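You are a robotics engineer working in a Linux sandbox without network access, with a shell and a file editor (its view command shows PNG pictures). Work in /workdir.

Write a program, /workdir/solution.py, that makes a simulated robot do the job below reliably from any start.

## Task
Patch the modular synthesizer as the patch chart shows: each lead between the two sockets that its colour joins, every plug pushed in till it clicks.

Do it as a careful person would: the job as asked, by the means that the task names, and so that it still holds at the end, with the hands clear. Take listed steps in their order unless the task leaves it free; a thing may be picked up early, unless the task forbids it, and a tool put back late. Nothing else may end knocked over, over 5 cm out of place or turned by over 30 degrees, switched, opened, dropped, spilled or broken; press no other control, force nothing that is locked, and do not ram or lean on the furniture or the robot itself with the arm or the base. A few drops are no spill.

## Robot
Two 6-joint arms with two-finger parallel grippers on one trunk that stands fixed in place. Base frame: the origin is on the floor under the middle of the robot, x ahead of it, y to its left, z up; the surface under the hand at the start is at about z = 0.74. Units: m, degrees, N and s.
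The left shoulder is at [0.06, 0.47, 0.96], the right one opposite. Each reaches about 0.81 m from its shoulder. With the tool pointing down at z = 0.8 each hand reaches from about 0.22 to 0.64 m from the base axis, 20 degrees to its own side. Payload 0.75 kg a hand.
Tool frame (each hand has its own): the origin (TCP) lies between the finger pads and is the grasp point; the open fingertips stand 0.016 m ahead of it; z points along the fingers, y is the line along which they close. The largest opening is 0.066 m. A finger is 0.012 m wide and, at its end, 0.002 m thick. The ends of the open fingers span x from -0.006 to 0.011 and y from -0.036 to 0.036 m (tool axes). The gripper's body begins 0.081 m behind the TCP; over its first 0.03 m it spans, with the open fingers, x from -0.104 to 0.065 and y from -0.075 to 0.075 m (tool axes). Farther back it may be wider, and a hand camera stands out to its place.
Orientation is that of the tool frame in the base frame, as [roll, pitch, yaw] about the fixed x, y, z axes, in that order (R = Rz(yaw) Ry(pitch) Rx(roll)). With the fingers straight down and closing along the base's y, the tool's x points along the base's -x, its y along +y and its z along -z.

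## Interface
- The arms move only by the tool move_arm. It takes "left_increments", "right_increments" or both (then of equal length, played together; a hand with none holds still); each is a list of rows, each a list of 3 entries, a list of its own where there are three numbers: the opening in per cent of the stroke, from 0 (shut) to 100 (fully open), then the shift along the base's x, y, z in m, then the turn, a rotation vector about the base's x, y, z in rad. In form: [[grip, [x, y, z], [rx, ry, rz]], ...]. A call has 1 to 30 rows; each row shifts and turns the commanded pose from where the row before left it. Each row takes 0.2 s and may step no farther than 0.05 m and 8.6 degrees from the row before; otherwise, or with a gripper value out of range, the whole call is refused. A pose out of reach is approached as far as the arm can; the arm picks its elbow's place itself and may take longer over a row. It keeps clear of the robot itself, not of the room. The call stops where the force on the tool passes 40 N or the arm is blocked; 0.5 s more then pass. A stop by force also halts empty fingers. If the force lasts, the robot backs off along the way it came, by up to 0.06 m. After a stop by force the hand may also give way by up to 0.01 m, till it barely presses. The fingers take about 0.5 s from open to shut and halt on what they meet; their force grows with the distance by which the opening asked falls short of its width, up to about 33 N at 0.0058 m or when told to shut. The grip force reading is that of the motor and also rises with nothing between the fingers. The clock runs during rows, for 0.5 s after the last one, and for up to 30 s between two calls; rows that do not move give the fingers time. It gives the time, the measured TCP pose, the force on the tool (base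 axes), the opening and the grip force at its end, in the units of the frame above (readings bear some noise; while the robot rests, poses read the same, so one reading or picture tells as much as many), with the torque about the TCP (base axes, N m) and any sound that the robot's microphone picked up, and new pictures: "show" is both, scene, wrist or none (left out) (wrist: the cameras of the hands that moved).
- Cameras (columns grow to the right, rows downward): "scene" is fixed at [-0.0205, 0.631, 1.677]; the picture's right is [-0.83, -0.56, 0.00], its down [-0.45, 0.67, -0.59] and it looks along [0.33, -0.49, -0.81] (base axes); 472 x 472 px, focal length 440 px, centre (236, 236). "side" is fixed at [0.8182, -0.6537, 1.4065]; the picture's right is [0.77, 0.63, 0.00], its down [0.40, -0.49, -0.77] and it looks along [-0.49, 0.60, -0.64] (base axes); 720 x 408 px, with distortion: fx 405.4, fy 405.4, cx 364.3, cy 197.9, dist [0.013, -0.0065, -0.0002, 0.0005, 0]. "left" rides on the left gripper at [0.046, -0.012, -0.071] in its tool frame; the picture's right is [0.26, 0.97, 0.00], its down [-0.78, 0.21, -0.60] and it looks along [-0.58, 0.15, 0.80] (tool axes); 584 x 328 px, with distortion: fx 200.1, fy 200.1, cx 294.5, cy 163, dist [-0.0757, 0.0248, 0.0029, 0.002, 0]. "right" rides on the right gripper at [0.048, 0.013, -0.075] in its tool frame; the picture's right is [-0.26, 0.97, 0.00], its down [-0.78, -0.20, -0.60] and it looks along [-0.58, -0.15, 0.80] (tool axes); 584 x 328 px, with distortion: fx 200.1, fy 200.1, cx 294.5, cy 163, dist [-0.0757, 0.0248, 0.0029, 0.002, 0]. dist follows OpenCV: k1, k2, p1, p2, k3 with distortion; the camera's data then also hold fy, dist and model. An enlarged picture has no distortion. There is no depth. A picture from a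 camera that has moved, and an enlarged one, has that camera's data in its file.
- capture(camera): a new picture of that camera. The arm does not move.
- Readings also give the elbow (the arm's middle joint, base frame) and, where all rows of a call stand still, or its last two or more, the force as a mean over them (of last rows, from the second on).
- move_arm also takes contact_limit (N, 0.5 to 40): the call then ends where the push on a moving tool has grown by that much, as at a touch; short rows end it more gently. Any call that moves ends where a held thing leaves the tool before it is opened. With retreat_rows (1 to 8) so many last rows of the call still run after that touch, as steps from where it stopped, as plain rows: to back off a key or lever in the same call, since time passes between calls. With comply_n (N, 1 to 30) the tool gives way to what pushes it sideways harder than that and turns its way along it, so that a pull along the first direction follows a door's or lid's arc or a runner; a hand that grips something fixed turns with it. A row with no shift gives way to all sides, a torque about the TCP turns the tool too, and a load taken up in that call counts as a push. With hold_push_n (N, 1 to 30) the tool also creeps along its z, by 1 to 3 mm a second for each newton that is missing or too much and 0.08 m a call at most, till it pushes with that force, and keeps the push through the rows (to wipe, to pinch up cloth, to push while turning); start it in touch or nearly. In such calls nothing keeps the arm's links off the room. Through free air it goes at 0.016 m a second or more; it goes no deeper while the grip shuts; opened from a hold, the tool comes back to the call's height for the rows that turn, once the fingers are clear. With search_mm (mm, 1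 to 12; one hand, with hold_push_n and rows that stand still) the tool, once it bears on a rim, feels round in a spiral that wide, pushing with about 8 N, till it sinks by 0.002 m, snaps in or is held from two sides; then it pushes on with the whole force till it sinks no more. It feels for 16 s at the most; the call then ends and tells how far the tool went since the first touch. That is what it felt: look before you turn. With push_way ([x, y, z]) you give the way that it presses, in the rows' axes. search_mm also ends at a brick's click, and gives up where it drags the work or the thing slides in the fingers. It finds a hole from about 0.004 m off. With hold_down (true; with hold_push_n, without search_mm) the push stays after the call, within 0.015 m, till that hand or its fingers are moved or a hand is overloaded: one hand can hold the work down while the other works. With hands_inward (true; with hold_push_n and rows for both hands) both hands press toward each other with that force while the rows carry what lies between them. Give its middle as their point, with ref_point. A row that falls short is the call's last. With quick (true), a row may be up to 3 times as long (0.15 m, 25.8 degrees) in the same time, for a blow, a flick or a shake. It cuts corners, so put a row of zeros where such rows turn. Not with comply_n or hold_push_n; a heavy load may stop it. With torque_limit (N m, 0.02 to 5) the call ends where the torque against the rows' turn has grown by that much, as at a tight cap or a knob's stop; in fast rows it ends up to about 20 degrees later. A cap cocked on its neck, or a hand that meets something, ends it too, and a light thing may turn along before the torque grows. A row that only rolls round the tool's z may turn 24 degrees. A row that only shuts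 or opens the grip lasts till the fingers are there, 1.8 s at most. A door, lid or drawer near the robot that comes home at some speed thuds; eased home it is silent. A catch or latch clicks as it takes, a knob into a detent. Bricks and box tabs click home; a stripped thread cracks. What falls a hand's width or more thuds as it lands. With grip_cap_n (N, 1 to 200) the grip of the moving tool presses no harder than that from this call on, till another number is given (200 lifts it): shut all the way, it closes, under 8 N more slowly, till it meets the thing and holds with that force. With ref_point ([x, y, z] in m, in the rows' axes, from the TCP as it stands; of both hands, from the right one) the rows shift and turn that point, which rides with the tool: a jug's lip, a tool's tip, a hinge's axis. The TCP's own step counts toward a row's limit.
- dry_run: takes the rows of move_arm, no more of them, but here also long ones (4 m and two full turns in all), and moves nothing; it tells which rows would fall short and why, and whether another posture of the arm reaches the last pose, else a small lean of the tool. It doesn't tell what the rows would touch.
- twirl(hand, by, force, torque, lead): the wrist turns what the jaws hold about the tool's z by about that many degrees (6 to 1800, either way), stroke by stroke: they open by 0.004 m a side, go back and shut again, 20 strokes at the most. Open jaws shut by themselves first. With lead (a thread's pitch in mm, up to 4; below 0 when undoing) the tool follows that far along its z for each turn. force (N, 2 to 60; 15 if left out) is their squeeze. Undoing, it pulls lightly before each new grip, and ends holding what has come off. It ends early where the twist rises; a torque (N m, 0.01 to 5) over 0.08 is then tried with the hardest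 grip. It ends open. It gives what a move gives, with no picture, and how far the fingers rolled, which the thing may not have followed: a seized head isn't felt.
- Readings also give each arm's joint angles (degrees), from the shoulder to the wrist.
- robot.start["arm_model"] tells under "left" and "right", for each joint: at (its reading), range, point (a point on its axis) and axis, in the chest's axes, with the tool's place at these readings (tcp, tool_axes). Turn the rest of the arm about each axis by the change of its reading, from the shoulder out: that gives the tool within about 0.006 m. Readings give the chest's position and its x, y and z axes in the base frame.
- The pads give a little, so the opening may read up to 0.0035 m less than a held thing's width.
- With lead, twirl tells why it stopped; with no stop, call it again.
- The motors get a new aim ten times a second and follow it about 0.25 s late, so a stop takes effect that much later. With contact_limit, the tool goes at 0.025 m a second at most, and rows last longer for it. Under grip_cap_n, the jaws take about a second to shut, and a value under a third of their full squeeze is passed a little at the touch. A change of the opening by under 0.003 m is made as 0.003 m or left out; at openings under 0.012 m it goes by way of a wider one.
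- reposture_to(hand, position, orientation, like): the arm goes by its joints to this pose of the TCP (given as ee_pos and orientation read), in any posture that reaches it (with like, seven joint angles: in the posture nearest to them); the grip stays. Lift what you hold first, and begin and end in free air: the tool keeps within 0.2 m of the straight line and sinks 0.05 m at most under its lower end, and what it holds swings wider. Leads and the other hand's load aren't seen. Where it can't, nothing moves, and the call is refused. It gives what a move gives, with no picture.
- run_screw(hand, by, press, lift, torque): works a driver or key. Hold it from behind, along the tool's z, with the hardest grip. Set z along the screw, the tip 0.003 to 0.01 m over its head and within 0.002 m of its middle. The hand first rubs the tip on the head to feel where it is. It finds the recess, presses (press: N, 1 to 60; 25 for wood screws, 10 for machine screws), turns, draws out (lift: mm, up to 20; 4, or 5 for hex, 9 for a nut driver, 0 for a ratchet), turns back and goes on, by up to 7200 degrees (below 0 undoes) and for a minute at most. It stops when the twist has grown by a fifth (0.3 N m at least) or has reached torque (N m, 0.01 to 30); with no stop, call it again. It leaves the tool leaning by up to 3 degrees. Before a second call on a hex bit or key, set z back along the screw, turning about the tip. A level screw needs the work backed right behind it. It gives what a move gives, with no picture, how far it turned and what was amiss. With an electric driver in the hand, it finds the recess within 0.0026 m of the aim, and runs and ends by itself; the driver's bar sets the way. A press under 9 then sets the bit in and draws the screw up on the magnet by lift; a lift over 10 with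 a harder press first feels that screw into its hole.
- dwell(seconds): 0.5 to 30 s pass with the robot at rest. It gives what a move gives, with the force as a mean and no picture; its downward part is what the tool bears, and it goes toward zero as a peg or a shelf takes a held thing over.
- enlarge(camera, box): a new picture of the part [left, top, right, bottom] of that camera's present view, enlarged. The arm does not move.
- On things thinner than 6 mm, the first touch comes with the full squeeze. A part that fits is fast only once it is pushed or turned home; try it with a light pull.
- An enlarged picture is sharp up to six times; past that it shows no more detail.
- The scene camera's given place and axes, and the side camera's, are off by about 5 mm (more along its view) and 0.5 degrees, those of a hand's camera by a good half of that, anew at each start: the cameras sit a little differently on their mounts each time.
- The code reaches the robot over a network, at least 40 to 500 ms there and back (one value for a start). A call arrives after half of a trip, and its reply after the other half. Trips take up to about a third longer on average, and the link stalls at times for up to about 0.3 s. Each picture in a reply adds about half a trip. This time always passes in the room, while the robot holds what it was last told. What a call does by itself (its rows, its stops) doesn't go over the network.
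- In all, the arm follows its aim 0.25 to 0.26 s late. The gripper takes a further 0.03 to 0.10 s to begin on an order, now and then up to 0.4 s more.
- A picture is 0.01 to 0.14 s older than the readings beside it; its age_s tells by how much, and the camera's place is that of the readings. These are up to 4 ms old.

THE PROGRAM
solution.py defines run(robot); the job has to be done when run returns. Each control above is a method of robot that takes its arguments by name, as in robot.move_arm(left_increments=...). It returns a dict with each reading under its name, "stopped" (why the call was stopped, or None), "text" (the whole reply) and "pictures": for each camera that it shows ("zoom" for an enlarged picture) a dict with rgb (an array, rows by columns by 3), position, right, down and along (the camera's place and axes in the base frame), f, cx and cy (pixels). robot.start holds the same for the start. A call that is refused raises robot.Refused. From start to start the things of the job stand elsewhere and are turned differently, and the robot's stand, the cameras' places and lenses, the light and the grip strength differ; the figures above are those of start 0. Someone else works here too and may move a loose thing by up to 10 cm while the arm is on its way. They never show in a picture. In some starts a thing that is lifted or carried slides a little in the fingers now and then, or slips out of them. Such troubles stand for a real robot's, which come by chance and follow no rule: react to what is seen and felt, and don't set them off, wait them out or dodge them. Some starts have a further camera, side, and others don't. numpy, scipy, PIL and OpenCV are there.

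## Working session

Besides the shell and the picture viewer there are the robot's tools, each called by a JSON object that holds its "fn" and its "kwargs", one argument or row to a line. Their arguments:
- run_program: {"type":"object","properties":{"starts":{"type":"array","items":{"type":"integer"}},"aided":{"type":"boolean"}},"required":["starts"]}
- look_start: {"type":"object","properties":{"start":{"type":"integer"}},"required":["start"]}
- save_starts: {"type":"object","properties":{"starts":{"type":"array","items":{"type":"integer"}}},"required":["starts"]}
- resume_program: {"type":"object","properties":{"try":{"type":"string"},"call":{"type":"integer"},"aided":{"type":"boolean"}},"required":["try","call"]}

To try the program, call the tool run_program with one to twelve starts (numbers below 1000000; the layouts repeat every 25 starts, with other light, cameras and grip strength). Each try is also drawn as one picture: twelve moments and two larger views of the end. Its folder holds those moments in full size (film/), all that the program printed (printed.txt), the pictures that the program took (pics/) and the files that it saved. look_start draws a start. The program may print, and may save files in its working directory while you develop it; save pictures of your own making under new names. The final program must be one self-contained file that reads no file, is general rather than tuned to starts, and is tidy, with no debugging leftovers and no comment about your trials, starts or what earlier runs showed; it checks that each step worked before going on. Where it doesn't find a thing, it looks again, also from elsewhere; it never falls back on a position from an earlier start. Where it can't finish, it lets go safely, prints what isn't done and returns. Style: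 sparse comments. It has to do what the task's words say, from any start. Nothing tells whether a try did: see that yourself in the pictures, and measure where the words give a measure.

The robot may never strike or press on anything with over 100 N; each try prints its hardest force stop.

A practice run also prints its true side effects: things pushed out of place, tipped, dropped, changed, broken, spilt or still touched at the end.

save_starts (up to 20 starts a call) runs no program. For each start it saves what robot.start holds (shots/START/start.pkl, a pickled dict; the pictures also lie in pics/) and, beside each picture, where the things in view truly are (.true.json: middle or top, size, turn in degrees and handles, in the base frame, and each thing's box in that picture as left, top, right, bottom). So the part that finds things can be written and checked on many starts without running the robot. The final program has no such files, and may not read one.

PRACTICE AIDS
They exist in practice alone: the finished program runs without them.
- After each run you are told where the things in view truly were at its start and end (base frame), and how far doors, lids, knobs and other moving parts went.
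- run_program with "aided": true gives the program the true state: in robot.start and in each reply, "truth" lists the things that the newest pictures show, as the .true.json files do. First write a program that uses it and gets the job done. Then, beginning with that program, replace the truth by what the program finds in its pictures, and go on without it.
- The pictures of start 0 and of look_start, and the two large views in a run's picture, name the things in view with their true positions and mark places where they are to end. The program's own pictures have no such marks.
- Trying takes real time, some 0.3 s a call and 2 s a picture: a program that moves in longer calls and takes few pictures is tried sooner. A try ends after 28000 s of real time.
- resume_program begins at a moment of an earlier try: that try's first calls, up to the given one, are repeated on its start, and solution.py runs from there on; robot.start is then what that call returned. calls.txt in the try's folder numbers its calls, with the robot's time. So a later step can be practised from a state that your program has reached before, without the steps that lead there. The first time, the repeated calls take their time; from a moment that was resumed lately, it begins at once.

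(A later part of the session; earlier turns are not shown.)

```bash
cd /workdir; cat src/b_arm.py src/f_find.py
```

```text
# ---------------------------------------------------------------- the arms

UPPER_ARM, FOREARM, HAND = 0.3059, 0.3, 0.2
STROKE = 0.066
JOINT_LOW = np.array([-120, -60, 22, -150, 16, -166]) * DEG
JOINT_HIGH = np.array([120, 78, 155, 150, 118, 166]) * DEG
JOINT_STOPS = np.array([[-170, -90, 5, -172, 3, -172], [170, 80.5, 164, 172, 124.5, 172]]) * DEG
PLAY = np.array([0.17, 0.62, 0.43, 0.25, 0.1, 0.22]) * DEG
STIFFNESS = np.array([43, 235, 250, 40, 90, 20])

# Balls (x, y, z, radius) that cover the hand; a finger's y counts from its pad.
FINGER_BALLS = np.array([
    [0, 1, 13.5, 2], [7.5, 1, 14, 2], [3.5, 2, 9, 3], [-1, 3, 3, 4], [7, 3, 3, 4], [-3, 5, -5, 5], [7.5, 5.5, -5, 5.5],
    [-5, 7, -15, 6], [8, 9, -15, 7], [-8, 11, -30, 10], [12, 13, -30, 11], [-16, 14, -52, 14], [14, 16, -50, 15],
    [0, 15, -73, 22]]) / 1000
BODY_BALLS = np.array([
    [0, -56, -94, 27], [0, -20, -94, 27], [0, 20, -94, 27], [0, 56, -94, 27], [-87, 0, -125, 36], [-45, 0, -125, 26],
    [0, 0, -130, 40], [0, 0, -168, 40], [0, 0, -205, 45]]) / 1000
CAMERA_BALL = np.array([53, 13, -87, 14]) / 1000
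# The outline of a fingertip as the hand camera sees it.
FINGER_OUTLINE = np.array([[-15, 3.63, -25], [-1.2, -0.17, 15], [8.87, 0.09, 15.6], [14.6, 14.8, -15]]) / 1000


def sag(joints):
    """How far gravity pulls the joints off their command."""
    fore = joints[..., 1] + joints[..., 2]
    lever = np.sin(fore) + 0.3 * (np.sin(fore) * np.cos(joints[..., 4])
                                  + np.cos(fore) * np.cos(joints[..., 3]) * np.sin(joints[..., 4]))
    return vec(0, 0.62 * (1.6 * np.sin(joints[..., 1]) + lever), 0.48 * lever, 0, 0, 0) * DEG


class Arm:
    def __init__(self, start, side):
        self.side, self.sign = side, 1 if side == 'left' else -1
        self.shoulder = np.add(start['chest position'], start['arm_model'][side]['point'][1])
        self.offset = np.zeros(6)
        self.read(start)
        self.mount = self.given_mount = inv(self.tool) @ camera_pose(start['pictures'][side])
        self.lens = View(start['pictures'][side], self.mount)
        self.command = self.reading - sag(self.joints)
        self.grip, self.cast, self.adrift = STROKE, 0, False
        # The held plug's pose in the tool's frame, and whether the last look failed to confirm it.
        self.hold, self.unsure = None, False

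    def read(self, reply):
        axes = Rotation.from_euler('xyz', reply[self.side + '_orientation'], degrees=True).as_matrix()
        self.reading = self.solve(pose(reply[self.side + '_ee_pos'], axes))
        self.opening, self.angles = reply[self.side + '_opening'], reply[self.side + '_joint angles']
        self.wrench = np.r_[reply.get(self.side + '_mean force', reply[self.side + '_force']), reply[self.side + '_torque']]

    @property
    def joints(self):
        return self.reading + self.offset

    @property
    def tool(self):
        return self.forward(self.joints)

    def chain(self, joints):
        q = np.moveaxis(joints, -1, 0)
        elbow = pose(self.shoulder) @ rz(q[0]) @ ry(q[1]) @ pose(UPPER_ARM * Z)
        wrist = elbow @ ry(q[2]) @ pose(FOREARM * Z)
        return elbow, wrist, wrist @ rz(q[3]) @ ry(q[4]) @ rz(q[5]) @ pose(HAND * Z)

    def forward(self, joints):
        return self.chain(joints)[2]

    def solve(self, tool):
        wrist = place(tool) - HAND * axis(tool) - self.shoulder
        waist = np.arctan2(wrist[..., 1], wrist[..., 0])
        bend = (dot(wrist, wrist) - UPPER_ARM ** 2 - FOREARM ** 2) / (2 * UPPER_ARM * FOREARM)
        elbow = np.arccos(np.clip(bend, -1, 1))
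        lift = (np.arctan2(norm(wrist[..., :2]), wrist[..., 2])
                - np.arctan2(FOREARM * np.sin(elbow), UPPER_ARM + FOREARM * np.cos(elbow)))
        w = ry(-lift - elbow) @ rz(-waist) @ tool
        # Out of reach shows as a negative elbow angle.
        return vec(waist, lift, elbow - over(bend - 1), np.arctan2(w[..., 1, 2], w[..., 0, 2]),
                   np.arccos(np.clip(w[..., 2, 2], -1, 1)), np.arctan2(w[..., 2, 1], -w[..., 2, 0]))

    def strain(self, joints):
        """Zero inside the joints' working range."""
        reading = joints - self.offset
        return (over(JOINT_LOW - reading) + over(reading - JOINT_HIGH)).sum(-1)

    def awkward(self, joints):
        """Soft cost of a posture: near a joint's limit or a singularity."""
        q = joints - self.offset
        return (30 * self.strain(joints) + 3 * over(35 * DEG - q[..., 4]) ** 2 + 3 * over(35 * DEG - q[..., 2]) ** 2
                + 0.1 * q[..., 3] ** 2 + 0.02 * q[..., 5] ** 2)

    def balls(self, joints, opening):
        elbow, wrist, tool = self.chain(joints)
        finger = FINGER_BALLS + [0, opening / 2, 0, 0]
        hand = np.vstack([finger, finger * [1, -1, 1, 1], CAMERA_BALL * [1, -self.sign, 1, 1], BODY_BALLS])
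        links = [apply(end, np.outer([0, -0.06, -0.12, -0.18, -0.24], Z)) for end in (wrist, elbow)]
        return np.concatenate([apply(tool, hand[:, :3])] + links, -2), np.r_[hand[:, 3], np.full(10, 0.045)]

    def yielding(self, joints, wrench):
        """How far the command must lie beyond the joints for the tool to exert a force and torque."""
        tool, moved = self.forward(joints), self.forward(joints + 1e-5 * np.eye(6))
        return wrench @ np.c_[place(moved) - place(tool), turn_between(tool, moved)].T / 1e-5 / STIFFNESS

    def commands(self, path, speed):
        """One command a row for a path of true joint angles, allowing for sag and for the play in the joints."""
        readings = np.vstack([self.reading, path - self.offset])
        lead = self.command - self.reading + sag(self.joints)
        slack = np.clip(lead, -PLAY, PLAY)
        rest = np.clip(lead - slack, -0.3 * PLAY, 0.3 * PLAY)
        commands = [self.command]
        for before, now in zip(readings, readings[1:]):
            way = np.clip((now - before) / (0.03 * DEG), -1, 1)
            slack = np.where(way * slack > 0.7 * PLAY * abs(way), slack,
                             slack + abs(way) * (0.8 * PLAY * np.sign(way) - slack))
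            commands.append(now - sag(now + self.offset) + slack + rest)
        commands = np.array(commands)
        poses = self.forward(commands)
        steps = between(poses[:-1], poses[1:])
        clock = np.r_[0, np.cumsum(np.maximum(norm(steps[:, :3]) / (0.2 * speed), norm(steps[:, 3:]) / 0.125))]
        ticks = np.linspace(0, clock[-1], int(clock[-1] * 1.1) + 2)[1:]
        return vec(*(np.interp(np.r_[ticks, clock[-1]], clock, joint) for joint in commands.T))

    def rows(self, commands):
        poses = self.forward(np.vstack([self.command, commands]))
        return [[float(100 * self.grip / STROKE), shift.tolist(), turn.tolist()]
                for shift, turn in zip(np.diff(place(poses), axis=0), turn_between(poses[:-1], poses[1:]))]


# ---------------------------------------------------------------- finding loose plugs

class Finder(Rig):
    def __init__(self, robot):
        super().__init__(robot)
        self.hints = {colour: [] for colour in COLOURS}

    def case_distance(self, points):
        return box_distance((points - place(self.panel)) @ self.panel[:3, :3] * [1, 1, 0] - 0.03 * Z, CASE_LOW, CASE_HIGH)

    def support(self, view, ray):
        """Where a ray meets a barrel that lies on the synthesizer or on the table; None if it meets neither."""
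        eye = place(view.pose)
        top, low = (eye + ray * (height + BARREL_RADIUS - eye[2]) / ray[2] for height in (place(self.panel)[2], self.table))
        point = top if self.case_distance(top) < 0 else low
        clear = self.chart_distance(np.linspace(eye, point, 80)).min() > 0.002
        return point if clear and 0.12 < point[0] < 0.85 and abs(point[1]) < 0.8 else None

    def locate(self, view, colour, guess):
        """A loose plug near a guessed place, with its score: lying flat if that fits, else in any pose."""
        ray = unit(guess - place(view.pose))
        point, flat = self.support(view, ray), (None, -1)
        if point is not None:
            flat = fit_plug(view, colour, near(facing(point, X)), [0.002, 0.015, 0.015, 6.3, 0.2])
        if flat[1] > 0.8:
            return flat
        sight = facing(guess - 0.01 * ray, ray)
        plug, score = fit_plug(view, colour, lambda x: pose(apply(sight, x[..., None, :3])[..., 0, :]) @ rz(x[..., 3])
                               @ ry(np.pi / 2 + x[..., 4]), [0.015, 0.015, 0.05, 6.3, 1.6])
        return (plug, score - 0.1) if score - 0.1 > flat[1] and self.room(ends(plug)).min() > -0.006 else flat

    def spot(self, arm, view):
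        """The loose plugs of the lead in work that a picture shows, and places that deserve another look."""
        known = [self.seat(key) for key in self.seated if self.seated[key] == self.colour]
        known += [each.tool @ each.hold for each in self.arms if each.hold is not None]
        found, doubts = [], []
        for ray in barrels(view, self.colour, self.table + BARREL_RADIUS)[:6]:
            point = self.support(view, ray)
            if point is None or len(found + known) > 1 or any(hidden(view, point, plug, 0.004) for plug in known + found):
                continue
            plug, score = self.locate(view, self.colour, point)
            note('   spot', self.colour, place(plug) * 1000, axis(plug), score) #dev
            if 0.45 < score < 0.85:
                plug, score = self.locate(self.zoom(arm, place(plug), 0.055), self.colour, place(plug))
                note('   spot zoomed', place(plug) * 1000, axis(plug), score) #dev
            if any(hidden(view, place(plug), each) for each in known + found):
                continue
            if score > 0.7 and view.shows(place(plug) + np.outer([-0.025, 0.025], axis(plug))).all():
                found.append(plug)
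            elif score > 0.45 or not view.shows(point, 25):
                doubts.append(point)
        return found, doubts

    def remember(self, view):
        """Notes where the leads that come later seem to lie."""
        for colour in [each for each in COLOURS if not self.hints[each] and each not in (self.colour, *self.seated.values())]:
            for ray in barrels(view, colour, self.table + BARREL_RADIUS)[:3]:
                point = self.support(view, ray)
                if point is not None and self.case_distance(point) > 0 and self.locate(view, colour, point)[1] > 0.7:
                    self.hints[colour] = [point]
                    break

    def covered(self, arm, view, points):
        """Which places the hand's camera sees well: near enough, clear of the fingers and with nothing in the way."""
        sight = points - place(view.pose)
        local = sight @ arm.tool[:3, :3]
        free = self.room(points - np.array([0.02, 0.04, 0.07, 0.12])[:, None, None, None] * unit(sight)).min(0) > 0
        return (free & (norm(sight) < 0.45) & (local[..., 0] > -0.4 * local[..., 2])
                & view.shows(points, 0.03 * view.f[0] / norm(sight)[..., None]))

    def find(self, arms, views):
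        """Loose plugs of the lead in work and the picture of them; looks at the likeliest place not yet seen."""
        points = vec(*np.mgrid[0.22:0.8:0.02, -0.72:0.73:0.02], self.table + BARREL_RADIUS)
        points[self.case_distance(points) < 0, 2] += PANEL_HEIGHT
        aside = points[..., 1] - place(self.panel)[1]
        hints, tether = self.hints[self.colour], self.other_end()
        if hints or tether is not None:
            odds = sum(np.exp(-norm((points - hint)[..., :2]) / 0.07) for hint in hints) + np.full(aside.shape, 0.002)
        else:
            odds = np.exp(-((points[..., 0] - 0.55) / 0.15) ** 2 - ((abs(aside) - 0.32) / 0.2) ** 2) + 0.01
        odds *= (self.chart_distance(points) > 0.005) * (1 if tether is None else norm(points - tether) < CORD + 0.08)
        odds *= np.max([arm.sign * aside > -0.15 for arm in arms], 0)
        doubts, visited = [], []
        for turn in range(views):
            point = doubts.pop(0) if doubts else points.reshape(-1, 3)[blur(odds, 2.5).argmax()]
            visited.append(point)
            arm = max(arms, key=lambda arm: arm.sign * (point - place(self.panel))[1])
            if len(arms) > 1:
                self.park(self.other(arm))
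            arm.grip = STROKE
            odds *= np.where(norm((points - point)[..., :2]) < 0.05, 0.3, 1)
            try:
                view = self.look(arm, point, 0.27 if hints else 0.34, tilt=(8, 20, 0)[turn % 3] * DEG, aim=-15 * DEG)
            except Unreachable:
                continue
            odds *= np.where(self.covered(arm, view, points), 0.02, 1)
            self.remember(view)
            found, doubts = self.spot(arm, view)
            doubts = [each for each in doubts if norm(visited - each).min() > 0.06]
            note('find', self.colour, point, [place(each) * 1000 for each in found], len(doubts)) #dev
            if found:
                others = [hint for hint in hints if len(found) < 2 and norm(hint - place(found[0])) > 0.1]
                self.hints[self.colour] = others[-1:] + [place(plug) for plug in found]
                return found, view
        raise Failed('no loose %s plug was found' % self.colour)
```

```bash
cd /workdir; cat src/d_plug.py; cat dev/x14.py dev/harness.py dev/build.py
```

```text
# ---------------------------------------------------------------- plugs
# A plug's pose has its origin in the middle of the barrel and z toward the tip of the pin.

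BARREL_RADIUS, BARREL_END, PIN_RADIUS, TIP, BOOT_END = 0.00725, 0.018, 0.003175, 0.048, -0.0285
PIN_LENGTH = TIP - BARREL_END
# A lead's length between its plugs, and how far apart they may be held.
CORD, LEASH = 0.39, 0.33
PLUG_BALLS = np.array([[0, 0, z, BARREL_RADIUS if z < BARREL_END else PIN_RADIUS]
                       for z in (-0.022, -0.011, 0, 0.011, 0.024, 0.034, 0.045)])
RUN_WEIGHTS = np.array([1, 1, 0.5, 0.4, 0.7, 0.7, 0.5, 0.5, 0.6])
WOOD = 0.42 + 0.67j
# Each colour's chroma, where it begins on the way there from the table's, and its least brightness unless fingers shade it.
COLOURS = {'red': (2.05 + 0.4j, 0.55, 35), 'orange': (1.55 + 1.4j, 0.5, 80), 'yellow': (0.55 + 1.95j, 0.45, 85),
           'green': (-1 + 1.1j, 0.42, 25), 'blue': (-0.75 - 0.95j, 0.68, 25)}


def boot(plug):
    return place(plug) + BOOT_END * axis(plug)


def ends(plug):
    return apply(plug, np.outer([BOOT_END, TIP], Z))


def hidden(view, points, plug, margin=0.0012):
    """Which points lie behind the plug, as the camera sees them."""
    along = np.arange(-0.027, TIP - 0.002, 0.002)
    rod = apply(plug, np.outer(along, Z)) - place(view.pose)
    gaps = norm(np.cross(unit(points - place(view.pose))[..., None, :], rod))
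    return (gaps < np.where(along < BARREL_END - 0.001, BARREL_RADIUS, PIN_RADIUS) + margin).any(-1)


def colour_cast(rgb):
    rgb = blur(rgb, 1)
    off = chroma(rgb[rgb.max(2) > 130]) - WOOD
    off = off[abs(off) < 0.4]
    return complex(np.median(off.real), np.median(off.imag)) if len(off) > 2000 else 0


def colour_map(view, colour, shaded=False):
    middle, begin, least = COLOURS[colour]
    rgb = blur(view.rgb, 0.7)
    way = (chroma(rgb) - view.cast - WOOD) / (middle - WOOD)
    aside = abs(way.imag) * abs(middle - WOOD) / (0.42 + 2.5 / (rgb.min(2) + 4))
    return (np.clip(0.5 + (way.real - begin) / 0.22, 0, 1) * np.clip(2.5 - 2 * aside, 0, 1)
            * np.clip(2 * rgb.max(2) / (12 if shaded else least) - 1.5, 0, 1)).astype(np.float32)


def coloured(view):
    return np.max([colour_map(view, colour) for colour in COLOURS], 0)


def outline(plugs, view, count, girth=1.0, pin_girth=None):
    """Pixels along the barrel's outline in four runs, then, with pin_girth, five runs for pin and boot; and their normals."""
    middle, along = place(plugs)[..., None, :], axis(plugs)[..., None, :]
    sight = place(view.pose) - middle
    height = dot(sight, along)
    toward = sight - height[..., None] * along
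    distance, toward, share = norm(toward), unit(toward), (np.arange(count) + 0.5) / count
    side = np.cross(along, toward)

    def run(z, radius, angle):
        z, radius, angle = (part[..., None] for part in np.broadcast_arrays(z, radius, angle, share)[:3])
        return middle + z * along + radius * (np.cos(angle) * toward + np.sin(angle) * side)

    def graze(radius):
        return np.arccos(np.minimum(radius / distance, 1))

    def flanks(back, front, thin, thick):
        return [run(back + t * (front - back), thin + t * (thick - thin), sign * graze(thick))
                for t, sign in ((share, 1), (1 - share, -1))]

    def rim(z, radius, seen, t):
        return run(z, radius, np.where(seen, graze(radius) + t * 2 * (np.pi - graze(radius)), graze(radius) * (1 - 2 * t)))

    radius = 0.0071 * girth
    runs = flanks(-0.017, 0.0175, radius, radius) + [rim(BARREL_END, radius, height > BARREL_END, share),
                                                     rim(-0.0181, 0.93 * radius, height < -BARREL_END, 1 - share)]
    if pin_girth:
        radius, ball = 0.0031 * pin_girth, middle + (TIP - PIN_RADIUS) * along
        ahead = unit(np.cross(side, unit(place(view.pose) - ball)))
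        turn = (share[:, None] - 0.5) * 2.4
        runs += flanks(0.026, 0.044, radius, radius) + flanks(-0.027, -0.021, 0.003, 0.0039)
        runs += [ball - 0.003 * (np.cos(turn) * ahead + np.sin(turn) * side)]
    pixels = view.project(np.stack(runs, -3))
    return pixels, unit(np.gradient(pixels, axis=-2))[..., ::-1] * [-1, 1]


def near(base, pivot=0.0):
    """Poses near base, from three shifts and two turns about a point on the plug's axis."""
    return lambda x: base @ pose(x[..., :3] + pivot * Z) @ rx(x[..., 3]) @ ry(x[..., 4]) @ pose(-pivot * Z)


def slipped(base, pivot):
    """Poses of a plug between the fingers; values of 3 stand for a large slip, values of 1 for the usual play."""
    return lambda x: near(base, pivot)(np.sinh(x[..., :5]) * [0.0009, 0.00018, 0.0016, 0.005, 0.09])


class PlugPicture:
    """Judges how well poses of a plug of one colour agree with a picture."""

    def __init__(self, view, colour, about, shaded):
        self.view, self.shaded = view, shaded
        self.radius = view.f[0] * BARREL_RADIUS / max((inv(view.pose) @ np.r_[about, 1])[2], 0.03)
        self.colour = colour_map(view, colour, shaded)
        self.soft = blur(self.colour, max(0.2 * self.radius, 0.5))
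        self.light = blur(view.rgb.max(2), max(0.08 * self.radius, 0.5))
        self.smooth = 16 * np.sqrt(blur(view.rgb, 0.8) + 6)

    def agreement(self, plugs):
        pixels, normals = outline(plugs, self.view, 6)
        reach = max(0.3 * self.radius, 1.2) * normals
        contrast = (sample(self.soft, pixels - reach) - sample(self.soft, pixels + reach)).mean(-1) @ [0.3, 0.3, 0.2, 0.2]
        spots = self.view.project(apply(plugs, np.outer([-0.011, 0, 0.011, -0.032, -0.036, 0.032, 0.036, -0.025, 0.025], Z)))
        colour, light = sample(self.colour, spots), np.log(sample(self.light, spots) + 20)
        tail = colour[..., 3:5].mean(-1) - colour[..., 5:7].mean(-1) + np.clip(light[..., 8] - light[..., 7], -1, 1)
        return contrast + 0.2 * colour[..., :3].mean(-1) + 0.1 * tail

    def crispness(self, plugs):
        """The share of the outline that lies on edges, of whatever colour."""
        pixels, normals = outline(plugs, self.view, 5, 1, 1)
        step = max(0.14 * self.radius, 1.2)
        samples = [sample(self.smooth, pixels + k * step * normals) for k in (-2.5, -1, 1, 2.5)]
        inner, edge, outer = norm(np.diff(samples, axis=0))
        return (over(edge - np.maximum(inner, outer) / 2) / (edge + 12)).mean(-1) @ RUN_WEIGHTS / RUN_WEIGHTS.sum()

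    def score(self, plugs):
        if not self.shaded:
            return self.agreement(plugs)
        # Seen end on, any bright patch would fit.
        end_on = over(abs(dot(unit(place(plugs) - place(self.view.pose)), axis(plugs))) - 0.9)
        return self.agreement(plugs) + 2 * (self.crispness(plugs) - 0.25) - 5 * end_on

    def contour(self, plug, girths=(0, 0)):
        return map(np.nan_to_num, outline(plug, self.view, 12, 1 + girths[0], 1 + girths[1]))

    def edges(self, plug, girths, width):
        """The edges nearest to the outline, with their normals and weights."""
        pixels, normals = self.contour(plug, girths)
        across = np.linspace(-1, 1, 41) * max(width * self.radius, 2.5)
        line = pixels[..., None, :] + across[:, None] * normals[..., None, :]
        slope = norm(np.gradient(sample(self.smooth, line), across, axis=2))
        peak = (slope * np.exp(-1.5 * (across / across[-1]) ** 2)).argmax(2)[..., None]
        top = np.take_along_axis(slope, peak, 2)
        share = over(slope - 0.5 * top) * (abs(across - across[peak]) < 2.5) + 1e-9
        colour = sample(self.colour, line)
        weight = np.clip(top[..., 0] / 5 - 0.4, 0, 1) * ((line > 2) & (line < self.view.size - 3)).all((2, 3))
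        weight[:4] *= np.clip(2 * (colour[:4, :, :8].mean(2) - colour[:4, :, -4:].mean(2)), 0.4 * self.shaded, 1)
        weight[4:] *= 1 - colour[4:].max(2)
        return pixels + normals * (share @ across / share.sum(2))[..., None], normals, weight * RUN_WEIGHTS[:, None]


def fit_plug(view, colour, model, spread, shaded=False):
    """The best of the model's poses for five values within about spread, and a score that is 1 or more if sure."""
    picture, spread = PlugPicture(view, colour, place(model(np.zeros(5))), shaded), np.array(spread, float)
    values = minimise(lambda x: 0.1 * ((x / spread) ** 2).sum(-1) - picture.score(model(x)), np.zeros(5), spread, rounds=16)[0]
    # The barrel is faceted, so its width as seen is an unknown as well.
    values, doubt = np.r_[values, 0, 0], np.r_[spread / 2, 0.03, 0.03]
    for width in (0.5, 0.35, 0.2, 0.15)[shaded:]:
        found, normals, weight = picture.edges(model(values), values[5:], width)

        def misfit(x):
            gaps = dot(next(picture.contour(model(x), x[5:])) - found, normals) / (0.3 + 0.06 * width * picture.radius)
            return np.r_[x / doubt, (0.5 * weight * np.sign(gaps) * np.sqrt(np.log1p(gaps ** 2))).ravel()]

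        values = least_squares(misfit, values, x_scale=np.minimum(doubt, 0.05), max_nfev=12).x
    return model(values), float(picture.score(model(values)))


def cable_on(view, ring, plug):
    """The way across a cable that lies on a ring, and its distance from the ring's middle; None if there is none."""
    steps = vec(*np.mgrid[-0.016:0.0161:0.0008, -0.016:0.0161:0.0008], 0).reshape(-1, 3)
    steps = steps[(norm(steps) < 0.016) & ~hidden(view, place(ring) + steps, plug, 0.0018)]
    band = abs(norm(steps) - 0.0062) < 0.0016
    if band.sum() < 40:
        return None
    rgb = sample(blur(view.rgb, 0.8), view.project(place(ring) + steps))
    tint = chroma(rgb)
    white = tint[band][np.argsort(-rgb[band].min(1))[:20]].mean()
    odd = tint[band & (abs(tint - white) > 0.55)]
    if len(odd) < 4:
        return None
    cable = steps[abs(tint - odd[abs(odd[:, None] - odd).sum(1).argmin()]) < 0.5]
    across = np.r_[np.linalg.eigh(np.cov(cable[:, :2].T, bias=True))[1][:, 0], 0]
    offset = cable.mean(0) @ across
    return (across, offset) if offset > 0 else (-across, -offset)


def barrels(view, colour, height):
    """Rays to the patches of a colour that are too thick to be cable, the thickest first."""
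    thick = ndimage.distance_transform_edt(cv2.morphologyEx(
        (colour_map(view, colour) > 0.35).astype(np.uint8), cv2.MORPH_CLOSE, np.ones((3, 3))))
    thick = blur(thick, 1.5)
    peaks = np.argwhere((thick == ndimage.maximum_filter(thick, 7)) & (thick > 1.2))
    if not len(peaks):
        return []
    rays = view.rays(peaks[:, ::-1])
    reach = (height - place(view.pose)[2]) / np.minimum(rays[:, 2], -0.05)
    ratio = thick[tuple(peaks.T)] * reach * (rays @ axis(view.pose)) / view.f[0] / BARREL_RADIUS
    return [rays[i] for i in np.argsort(-ratio) if 0.5 < ratio[i] < 2.5]
def experiment(robot):
    real_run(robot); print('time',robot.time); note('DONE')
    p=robot.capture(camera='side' if 'side' in _CAMS else 'scene')


# ======== development harness ========
import pickle, time, traceback, os
np.set_printoptions(precision=2, suppress=True, linewidth=220)


def _pack(reply):
    out = dict(reply)
    out['pictures'] = {k: dict(p, rgb=cv2.imencode('.png', np.ascontiguousarray(p['rgb']))[1]) for k, p in reply.get('pictures', {}).items()}
    return out


class Recorder:
    def __init__(self, robot):
        self.inner, self.start, self.Refused, self.n, self.time = robot, robot.start, robot.Refused, globals().get('FIRST', 0), 0
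        self.file = open('log.pkl', 'wb'); pickle.dump(dict(_pack(robot.start), first=self.n), self.file)
        self.last = robot.start

    def __getattr__(self, name):
        def call(**k):
            r = getattr(self.inner, name)(**k); self.n += 1
            pickle.dump((name, k, _pack(r)), self.file); self.file.flush()
            self.time = r.get('time', self.time); self.last = r
            x = [l for l in r['text'].split('\n') if not l.startswith(('left_', 'right_', 'chest', 'time', 'left joints', 'right joints', 'truth'))]
            if x and name == 'move_arm': note('#', r['stopped'], [l[:400] for l in x])
            return r
        return call


_REC = [None]
def note(*a):
    r = _REC[0]
    line = ' '.join([('[%d %.0fs]' % (r.n, r.time)) if r else ''] + [('%.2f' % x) if isinstance(x, float) else str(x) for x in a])
    with open('notes.txt', 'a') as f: f.write(line + '\n')
    if os.environ.get('ECHO'): print(line)


def checkpoint(job):
    if not hasattr(job.robot, 'file'): return
    r = job.robot; job.robot = None
    pickle.dump({k: v for k, v in job.__dict__.items()} if False else _plain(job), open('state_%d.pkl' % r.n, 'wb')); job.robot = r
    note('checkpoint')


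def _plain(x, memo=None):
    memo = {} if memo is None else memo
    if id(x) in memo: return memo[id(x)]
    if type(x).__module__ == Rig.__module__:
        out = memo[id(x)] = {'__class__': type(x).__name__}
        out.update({k: _plain(v, memo) for k, v in x.__dict__.items() if k != 'rgb'}); return out
    if isinstance(x, list): return [_plain(v, memo) for v in x]
    if isinstance(x, dict): return {k: _plain(v, memo) for k, v in x.items()}
    return x


def _rich(x, memo):
    if id(x) in memo: return memo[id(x)]
    if isinstance(x, dict) and '__class__' in x:
        out = memo[id(x)] = object.__new__(globals()[x['__class__']])
        out.__dict__.update({k: _rich(v, memo) for k, v in x.items() if k != '__class__'}); return out
    if isinstance(x, list): return [_rich(v, memo) for v in x]
    if isinstance(x, dict): return {k: _rich(v, memo) for k, v in x.items()}
    return x


def restore(path, robot):
    job = _rich(pickle.load(open(path, 'rb')), {}); job.robot = robot
    return job


def snap(job, point, half=0.2):
    if not hasattr(job.robot, 'file'): return
    """Outside pictures for the developer."""
    for cam in (['side'] if 'side' in _CAMS else ['scene']):
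        v = View(_CAMS[cam], camera_pose(_CAMS[cam])); u = v.project(np.array([point]))[0]; r = v.f[0] * half / norm(point - place(v.pose))
        box = np.r_[np.clip(u - r, 0, v.size - 10), np.clip(u + r, 10, v.size)].astype(int).tolist()
        p = job.robot.enlarge(camera=cam, box=box)['pictures']['zoom']
        cv2.imwrite('snap_%03d_%s.jpg' % (job.robot.n, cam), p['rgb'][..., ::-1])


_CAMS = {}
def run(robot):
    _REC[0] = rec = robot if type(robot).__name__ in ('Replay', 'Sim') else Recorder(robot)
    _CAMS.update(robot.start['pictures'] if 'CAMS' not in globals() else CAMS)
    try:
        experiment(rec)
    except Exception:
        note(traceback.format_exc()); print(traceback.format_exc().split('\n')[-2])
import sys,glob
parts=sorted(glob.glob('/workdir/src/[a-z]_*.py'))
s=''.join(open(f).read() for f in parts)
if len(sys.argv)>1:
    s=s.replace('def run(robot):','def real_run(robot):')+open('/workdir/dev/harness.py').read()+'\n'+open(sys.argv[1]).read()
else:
    s='\n'.join(l for l in s.split('\n') if not l.rstrip().endswith('#dev'))
open('/workdir/solution.py','w').write(s); compile(s,'solution.py','exec'); print(len(s.split('\n')),'lines')
```

```bash
cd /workdir; cat src/c_panel.py; cat dev/edit.py dev/closelib.py dev/tl.py
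```

```text
# ---------------------------------------------------------------- the panel

SOCKETS = {(column, row): np.array([0.023 - 0.046 * row, 0.132 - 0.066 * column, 0])
           for column in range(5) for row in range(3) if (column, row) not in ((0, 2), (3, 2))}
RINGS = np.array(list(SOCKETS.values()))
KNOBS = np.array([[0.064, 0.132 - 0.066 * column, 0] for column in range(5)])
CASE_LOW, CASE_HIGH = np.array([-0.11, -0.178, -0.07]), np.array([0.11, 0.178, 0.001])
PANEL_HEIGHT, RING_RADIUS = 0.061, 0.0086


def ring_map(image, step):
    """How much each place of a rectified picture looks like a socket's white ring."""
    reach = int(0.0125 / step)
    radius = np.hypot(*np.mgrid[-reach:reach + 1, -reach:reach + 1]) * step
    ring = np.clip((0.0083 - radius) / step + 0.5, 0, 1) * np.clip((radius - 0.0035) / step + 0.5, 0, 1)
    disc = (radius < 0.0118).astype(np.float32)
    ring = blur(ring, 0.0008 / step)
    ring = (ring - (ring * disc).sum() / disc.sum()) * disc
    white = image.min(2).astype(np.float32)
    spread = cv2.filter2D(white * white, -1, disc) - cv2.filter2D(white, -1, disc) ** 2 / disc.sum()
    return cv2.filter2D(white, -1, ring / np.sqrt((ring * ring).sum())) / np.sqrt(over(spread) + 64 * disc.sum())


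def find_rings(view, plane, half, step=0.001, least=0.6):
    image, grid = view.rectify(plane, half, step)
    score = ring_map(image, step)
    peaks = (score == ndimage.maximum_filter(score, int(0.009 / step))) & (score > least)
    found = []
    for i, j in np.argwhere(peaks[1:-1, 1:-1]) + 1:
        fine = [(a - c) / min(a - 2 * b + c, -1e-6) / 2 for a, b, c in (score[i - 1:i + 2, j], score[i, j - 1:j + 2])]
        found.append(grid[i, j] + step * np.r_[fine, 0])
    return np.reshape(found, (-1, 3))


def centre_ring(view, ring, plug):
    """Moves a ring's pose onto its outline in the picture; also gives the share of the outline that was seen."""
    white, radius = blur(view.rgb.min(2), 0.7), RING_RADIUS
    turn = np.linspace(0, 2 * np.pi, 60, endpoint=False)
    way = vec(np.cos(turn), np.sin(turn), 0)
    for reach in (0.004, 0.002, 0.001):
        across = np.linspace(-reach, reach, 33)
        points = apply(ring, way[:, None] * (radius + across)[:, None])
        values = sample(white, view.project(points))
        fall = over(-np.gradient(values, axis=1))
        share = over(fall - 0.4 * fall.max(1, keepdims=True)) * (abs(across - across[fall.argmax(1), None]) < 0.0008) + 1e-9
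        edge = share @ across / share.sum(1)
        weight = np.clip((values[:, :16].max(1) - values[:, 17:].min(1)) / 60, 0, 1) * ~hidden(view, points[:, 16], plug)
        fit = least_squares(lambda x: np.r_[weight * (x[2] + way[:, :2] @ x[:2] - edge), radius + x[2] - RING_RADIUS] / 0.0002,
                            np.zeros(3), loss='cauchy', x_scale=0.001)
        ring, radius = ring @ pose(np.r_[fit.x[:2], 0]), radius + fit.x[2]
    return ring, (weight * (abs(fit.fun[:-1]) < 1)).mean() * (abs(radius - RING_RADIUS) < 0.0006)


def match_rings(view, panel):
    """Tells which ring is which socket, however far off the guess of the panel is."""
    found = find_rings(view, panel, (0.26, 0.34))
    if len(found) < 3:
        return None
    seen, model = found[:, :2] @ [1, 1j], RINGS[:, :2] @ [1, 1j]
    i, j = np.nonzero(np.triu(abs(seen[:, None] - seen) < 0.17, 1))
    k, m = np.nonzero(abs(abs(model[:, None] - model) - 0.09) < 0.05)
    gain = ((seen[i] - seen[j])[:, None] / (model[k] - model[m])).ravel()
    shift = np.repeat(seen[i], len(k)) - gain * np.tile(model[k], len(i))
    sane = (abs(np.log(abs(gain))) < 0.22) & (abs(np.angle(gain)) < 1)
    if not sane.any():
        return None
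    gain, shift = gain[sane, None], shift[sane, None]
    gaps = abs((gain * model + shift)[..., None] - seen)

    def redness(y):
        spots = gain * (np.linspace(-0.085, 0.045, 9) + 1j * y) + shift
        return np.median(chroma(sample(view.rgb, view.project(apply(panel, vec(spots.real, spots.imag, 0))))).real, 1)

    brown = np.clip(np.maximum(redness(0.02), redness(-0.02)) - np.maximum(redness(0.066), redness(-0.066)), -0.5, 0.5)
    best = (np.exp(-(gaps.min(2) / 0.008) ** 2).sum(1) + 4 * brown - 8 * abs(shift[:, 0])).argmax()
    good = gaps[best].min(1) < 0.012
    return RINGS[good], view.project(apply(panel, found[gaps[best].argmin(1)[good]]))


def sight_panel(view, panel, least=6):
    """The camera's pose in the panel's frame with a weight for its errors, or None."""
    match = match_rings(view, panel)
    if match is None:
        return None
    rings, pixels = match
    camera = inv(panel) @ view.pose
    for tolerance in (0.007, 0.003, 0.0012, None):
        if len(rings) < (4 if tolerance else least):
            return None
        fit = least_squares(lambda x: np.r_[np.nan_to_num(view.project(rings, camera @ nudge(x)) - pixels).ravel() / 0.2,
                                            x * 3], np.zeros(6), loss='soft_l1', x_scale=0.01)
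        camera = camera @ nudge(fit.x)
        if tolerance:
            panel = view.pose @ inv(camera)
            found = find_rings(view, panel, (0.08, 0.17))
            if not len(found):
                return None
            gaps = norm(RINGS[:, None] - found)
            good = gaps.min(1) < tolerance
            rings, pixels = RINGS[good], view.project(apply(panel, found[gaps.argmin(1)[good]]))
    doubt = np.linalg.inv(fit.jac.T @ fit.jac) + np.diag(np.repeat([0.0005, 0.12 * DEG], 3) ** 2)
    return camera, np.linalg.inv(np.linalg.cholesky(doubt))


def finger_edges(view, opening):
    """The fingers' outline as a list of (start, end, ray through a measured point), in the tool's frame."""
    grey, mount = view.rgb.astype(np.float32).mean(2), view.pose
    lines = [(side * (a + opening / 2 * Y), side * (b + opening / 2 * Y)) for side in np.array([[1, 1, 1], [1, -1, 1]])
             for a, b in zip(FINGER_OUTLINE, FINGER_OUTLINE[1:])]
    ends = np.repeat(lines, 10, 0)
    points = ends[:, 0] + np.tile(np.linspace(0.15, 0.85, 10), len(lines))[:, None] * (ends[:, 1] - ends[:, 0])
    way = unit(view.project(ends[:, 1]) - view.project(ends[:, 0]))
    outward = way[:, ::-1] * [1, -1] * np.sign(ends[:, 0, 1:2])
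    across = np.linspace(-3.5, 3.5, 29)

    def profiles(pixels):
        return sample(grey, pixels[..., None, :] + across[:, None] * outward[:, None])

    def cost(shifts):
        values = profiles(view.project(points - shifts[:, None]))
        return -np.clip(values[..., 16:22].mean(-1) - values[..., 7:13].mean(-1), -40, 70).mean(1)

    shift, contrast = minimise(cost, np.zeros(3), np.full(3, 0.009), rounds=8)
    pixels = view.project(points - shift)
    values = profiles(pixels)
    slope = np.gradient(ndimage.gaussian_filter1d(values, 2, 1), axis=1)
    weight = over(slope - 0.4 * slope.max(1, keepdims=True)) + 1e-9
    rays = view.rays(pixels + outward * (weight @ across / weight.sum(1))[:, None]) @ mount[:3, :3]
    good = values[:, -4] - values[:, 3] > 40
    return (ends[good], rays[good]) if contrast < -25 else None


class Calibration:
    """Joint offsets, camera mounts and the panel's pose, fitted to all sightings together."""

    def __init__(self, arms, panel):
        self.arms, self.sightings, self.edges = arms, [], []
        self.values = self.guess = np.r_[np.zeros(24), place(panel), np.arctan2(panel[1, 0], panel[0, 0])]

    def unpack(self, values):
        parts = {arm.side: (part[:6], arm.given_mount @ nudge(part[6:]))
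                 for arm, part in zip(self.arms, values[:24].reshape(2, 12))}
        return parts, pose(values[24:27]) @ rz(values[27])

    def misfit(self, values):
        parts, panel = self.unpack(values)
        out = [values[:24] / np.tile(np.repeat([3 * DEG, 3 * DEG, 0.003, 0.35 * DEG], 3), 2),
               (values - self.guess)[24:] / [0.1, 0.1, 0.015, 1]]
        for arm, reading, camera, weight in self.sightings:
            offset, mount = parts[arm.side]
            out.append(weight @ between(panel @ camera, arm.forward(reading + offset) @ mount))
        for arm, ends, rays in self.edges:
            mount = parts[arm.side][1]
            normals = unit(np.cross(ends[:, 0] - place(mount), ends[:, 1] - place(mount)))
            out.append(dot(normals, rays @ mount[:3, :3].T) / 0.003)
        return np.concatenate(out)

    def solve(self):
        fit = least_squares(self.misfit, self.values, loss='soft_l1', f_scale=2, x_scale=0.01, ftol=1e-6)
        self.values = fit.x
        parts, panel = self.unpack(fit.x)
        for arm in self.arms:
            arm.offset, arm.mount = parts[arm.side]
        return panel


# ---------------------------------------------------------------- the chart
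# Its pose has the origin in the middle of the lower edge, x up the sheet and z out of it.

CHART_LEAN, CHART_HALF_WIDTH, CHART_HEIGHT = 60 * DEG, 0.21, 0.297
CHART_DOTS = np.vstack([RINGS, KNOBS]) * 1.165 + [0.134, 0, 0]
# Each dot, then four places on the bare paper around it.
CHART_SPOTS = (CHART_DOTS[:, None] + 0.017 * vec([0, 0.75, 0.75, -0.3, -0.3], [0, 0.75, -0.75, 1, -1], 0)).reshape(-1, 3)
INKS = {'red': (0.84, 0.25, 0.24), 'yellow': (0.97, 0.87, 0.3), 'blue': (0.27, 0.42, 0.88), 'green': (0.36, 0.72, 0.38),
        'orange': (0.97, 0.57, 0.25), None: (0.42, 0.4, 0.37)}


def find_chart(view, table):
    scale = view.f[0] / norm([0.8, 0, table + 0.1] - place(view.pose))
    white = np.log(blur(view.rgb.min(2), 0.004 * scale) + 20)

    def chart(x):
        return pose(vec(x[..., 0], x[..., 1], table)) @ rz(x[..., 2]) @ ry(-CHART_LEAN - x[..., 3])

    def cost(x, most):
        values = sample(white, view.project(apply(chart(x), CHART_SPOTS))).reshape(len(x), -1, 5)
        paper = np.sort(values[..., 1:], -1)[..., 1]
        return -(np.clip(paper - values[..., 0], -0.3, most) * (paper > np.log(90))).mean(1)

    best, contrast = minimise(lambda x: cost(x, 0.5), [0.72, 0, 0, 0], [0.24, 0.33, 0.6, 0.01], first=40000, size=900)
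    note('chart contrast', contrast) #dev
    return chart(minimise(lambda x: cost(x, 3), best, [0.01, 0.01, 0.05, 0.01])[0]) if contrast < -0.27 else None


def read_chart(view, chart):
    """The colour of each socket that shows one clearly."""
    scale = view.f[0] / norm(place(chart) - place(view.pose))
    colours = sample(blur(view.rgb, 0.0018 * scale), view.project(apply(chart, CHART_SPOTS))).reshape(-1, 5, 3)[:len(RINGS)]
    paper = np.median(colours[:, 1:], 1)
    gaps = norm((colours[:, 0] / (paper + 1))[:, None] - list(INKS.values()))
    names = [list(INKS)[i] for i in gaps.argmin(1)]
    return {key: name for key, name, gap, white in zip(SOCKETS, names, gaps.min(1), paper.min(1))
            if name and gap < 0.3 and white > 80}
def sub(path,old,new,count=1):
    p='/workdir/src/'+path.split('/')[-1]; s=open(p).read()
    assert s.count(old)>=1,('missing',old[:60]); assert count==0 or s.count(old)==count,('ambiguous',old[:60],s.count(old))
    open(p,'w').write(s.replace(old,new))
def cut(path,first,nxt,new):
    p='/workdir/src/'+path.split('/')[-1]; s=open(p).read(); assert s.count(first)==1,('first',first,s.count(first))
    a=s.index(first); b=s.index(nxt,a+1) if nxt else len(s); open(p,'w').write(s[:a]+new+s[b:])
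from lib import *
import re
def build():
    S=[]
    for run in sorted(glob.glob('/workdir/runs/018_*')+glob.glob('/workdir/runs/019_*')+glob.glob('/workdir/runs/02*')):
        run=os.path.basename(run); items={}
        for l in open(f'/workdir/runs/{run}/notes.txt'):
            m=re.match(r'\[(\d+) \d+s\] find (\w+)',l)
            if m: colour=m[2]
            m=re.match(r'\[(\d+) \d+s\] close \[(.*?)\] (\S+) \[(.*?)\] (\S+)',l)
            if m: items[int(m[1])]=(colour,np.array(m[2].split(),float)/1000,np.array(m[4].split(),float),float(m[5]))
        if not items: continue
        J=state(run); st,L=load(run)
        for i,s,v,z in views(run,J):
            if i in items and z:
                colour,p,a,score=items[i]; T=[]
                for j in range(i-1,max(i-4,0),-1):
                    T=[t for t in L[j][2].get('truth') or [] if t['name']==colour+' synthesizer plug']
                    if T: break
                T=sorted(T,key=lambda t:norm(np.array(t['centre'])-p))
                if not T or norm(np.array(T[0]['centre'])-p)>0.05: continue
                rgb=v.rgb; v.rgb=None
                S.append(dict(run=run,n=i,colour=colour,p=p,a=a,score=score,truth=T[0],view=dict(v.__dict__),png=cv2.imencode('.png',np.ascontiguousarray(rgb))[1],panel=state(run,i).panel))
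    pickle.dump(S,open('close.pkl','wb'))
def cview(d):
    v=object.__new__(View); v.__dict__.update(d['view']); v.rgb=cv2.imdecode(d['png'],1); return v
if __name__=='__main__': build()
S=pickle.load(open('close.pkl','rb'))
from closelib import *
from multiprocessing import Pool
def one(i):
    d=S[i]; v=cview(d); base=facing(d['p'],unit(d['a'])); ray=unit(d['p']-place(v.pose)); table=place(d['panel'])[2]-PANEL_HEIGHT
    out=[]
    for rise,slope in ((0.012,0.2),(0.025,0.5)):
        def model(x): return pose(x[...,:1]*ray/ray[2])@near(base)(x[...,:5]*[0,1,1,1,1])
        plug,score=fit_plug(v,d['colour'],model,[rise,0.003,0.006,0.1,slope])
        c=apply(plug,[[0,0,0.00975]])[0]; out+= [(c[2]-table)*1000,np.arccos(-axis(plug)[2])/DEG,score]
    return [(d['truth']['centre'][2]-0.74)*1000,d['truth']['tilt'],d['score']]+out
if __name__=='__main__':
    with Pool(2) as p: R=np.array(p.map(one,range(len(S))))
    flat=R[:,0]<8.6; print(len(R),flat.sum())
    for k in (3,6): print(np.percentile(R[flat,k]-R[flat,0],[0,2,10,50,90,98,100]),np.percentile(R[flat,k+1]-R[flat,1],[0,2,10,50,90,98,100]),np.percentile(R[flat,k+2]-R[flat,2],[2,50,98]))
    pickle.dump(R,open("tl.pkl","wb"))
```

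```bash
cd /workdir/dev; cat map25.py | head -30; ls ../view; ls ../runs/019_start4 | head -40; cat tr.py; cat sn.py; cat g.sh
```

```text
from lay import *
col=dict(red=(40,40,220),orange=(0,140,255),yellow=(0,210,210),green=(40,170,40),blue=(220,90,30))
ims=[]
for s in range(25):
    J,P,ch=layout(s); im=np.full((190,390,3),255,np.uint8)
    f=lambda p:(int(195-p[1]*300),int(250-p[0]*300))
    cv2.polylines(im,[np.array([f(p) for p in apply(J.panel,[[-.108,-.177,0],[.108,-.177,0],[.108,.177,0],[-.108,.177,0]])])],True,(0,0,0),1,cv2.LINE_AA)
    cv2.line(im,f([.22,-1]),f([.22,1]),(150,150,150),1)
    for (n,c),t in things(s).items():
        if n.endswith('lead') and 'corners' in t: cv2.polylines(im,[np.array([f(p) for p in t['corners']])],True,col[n.split()[0]],1,cv2.LINE_AA)
        if 'chart' in n and 'corners' in t: cv2.polylines(im,[np.array([f(p) for p in t['corners']])],True,(180,180,180),1,cv2.LINE_AA)
    for c in P:
        for p in P[c]: cv2.line(im,f(ends(p)[0]),f(ends(p)[1]),col[c],3,cv2.LINE_AA)
    cv2.putText(im,str(s),(4,16),0,.55,(0,0,0),1); cv2.rectangle(im,(0,0),(389,189),(200,200,200)); ims.append(im)
ims+=[ims[0]*0+255]*3
cv2.imwrite('../view/m1.png',np.vstack([np.hstack(ims[i:i+4]) for i in range(0,28,4)]))
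m1.png
m2.png
m3.png
m31.png
m4.png
calls.txt
film
film.png
log.pkl
notes.txt
pics
printed.txt
snap_045_side.jpg
snap_057_side.jpg
snap_088_side.jpg
snap_096_side.jpg
snap_119_side.jpg
snap_138_side.jpg
snap_149_side.jpg
snap_181_side.jpg
snap_188_side.jpg
snap_209_side.jpg
snap_222_side.jpg
snap_240_side.jpg
snap_250_side.jpg
snap_263_side.jpg
snap_281_side.jpg
snap_300_side.jpg
snap_343_side.jpg
snap_354_side.jpg
snap_363_side.jpg
snap_379_side.jpg
snap_411_side.jpg
snap_424_side.jpg
snap_448_side.jpg
snap_469_side.jpg
snap_485_side.jpg
snap_502_side.jpg
snap_515_side.jpg
snap_529_side.jpg
snap_543_side.jpg
snap_556_side.jpg
snap_597_side.jpg
snap_611_side.jpg
snap_625_side.jpg
"""tr.py RUN NAME [from to]: truth of things whose name contains NAME (changes only)"""
from lib import *
st,L=load(sys.argv[1]); a,b=(int(sys.argv[3]),int(sys.argv[4])) if len(sys.argv)>4 else (0,99999)
seen=[]
for i,(n,k,r) in enumerate(L,1):
    for t in r.get('truth') or []:
        if sys.argv[2] in t['name'] and a<=i<=b and 'centre' in t:
            p=np.array(t['centre'])
            if not any(norm(p-q)<float(os.environ.get('TOL',0.0004)) for q in seen[-4:]):
                print(i,t['name'][:6],(p*1000).round().astype(int),t.get('yaw'),t.get('tilt'),end=' | '); seen.append(p)
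print()
"""sn.py RUN from to [cols scale]: montage of the outside snaps"""
import sys,glob,cv2; sys.path.insert(0,'/workdir/dev'); from montage import montage
fs=[f for f in sorted(glob.glob(f'/workdir/runs/{sys.argv[1]}/snap_*.jpg')) if int(sys.argv[2])<=int(f.split('snap_')[1][:3])<=int(sys.argv[3])]
montage([cv2.imread(f) for f in fs],int(sys.argv[4]) if len(sys.argv)>4 else 3,'/workdir/view/m2.png',float(sys.argv[5]) if len(sys.argv)>5 else 0.7,[f.split('snap_')[1][:3] for f in fs]); print(len(fs))
#!/bin/bash
# g.sh RUN from to pattern : only the notes that match
awk -v a=${2:-0} -v b=${3:-99999} '{n=substr($1,2)+0; if (n>=a && n<=b) print}' /workdir/runs/$1/notes.txt | grep -E "$4" | sed 's/  */ /g; s/\[ /[/g' | cut -c1-${W:-170}
```

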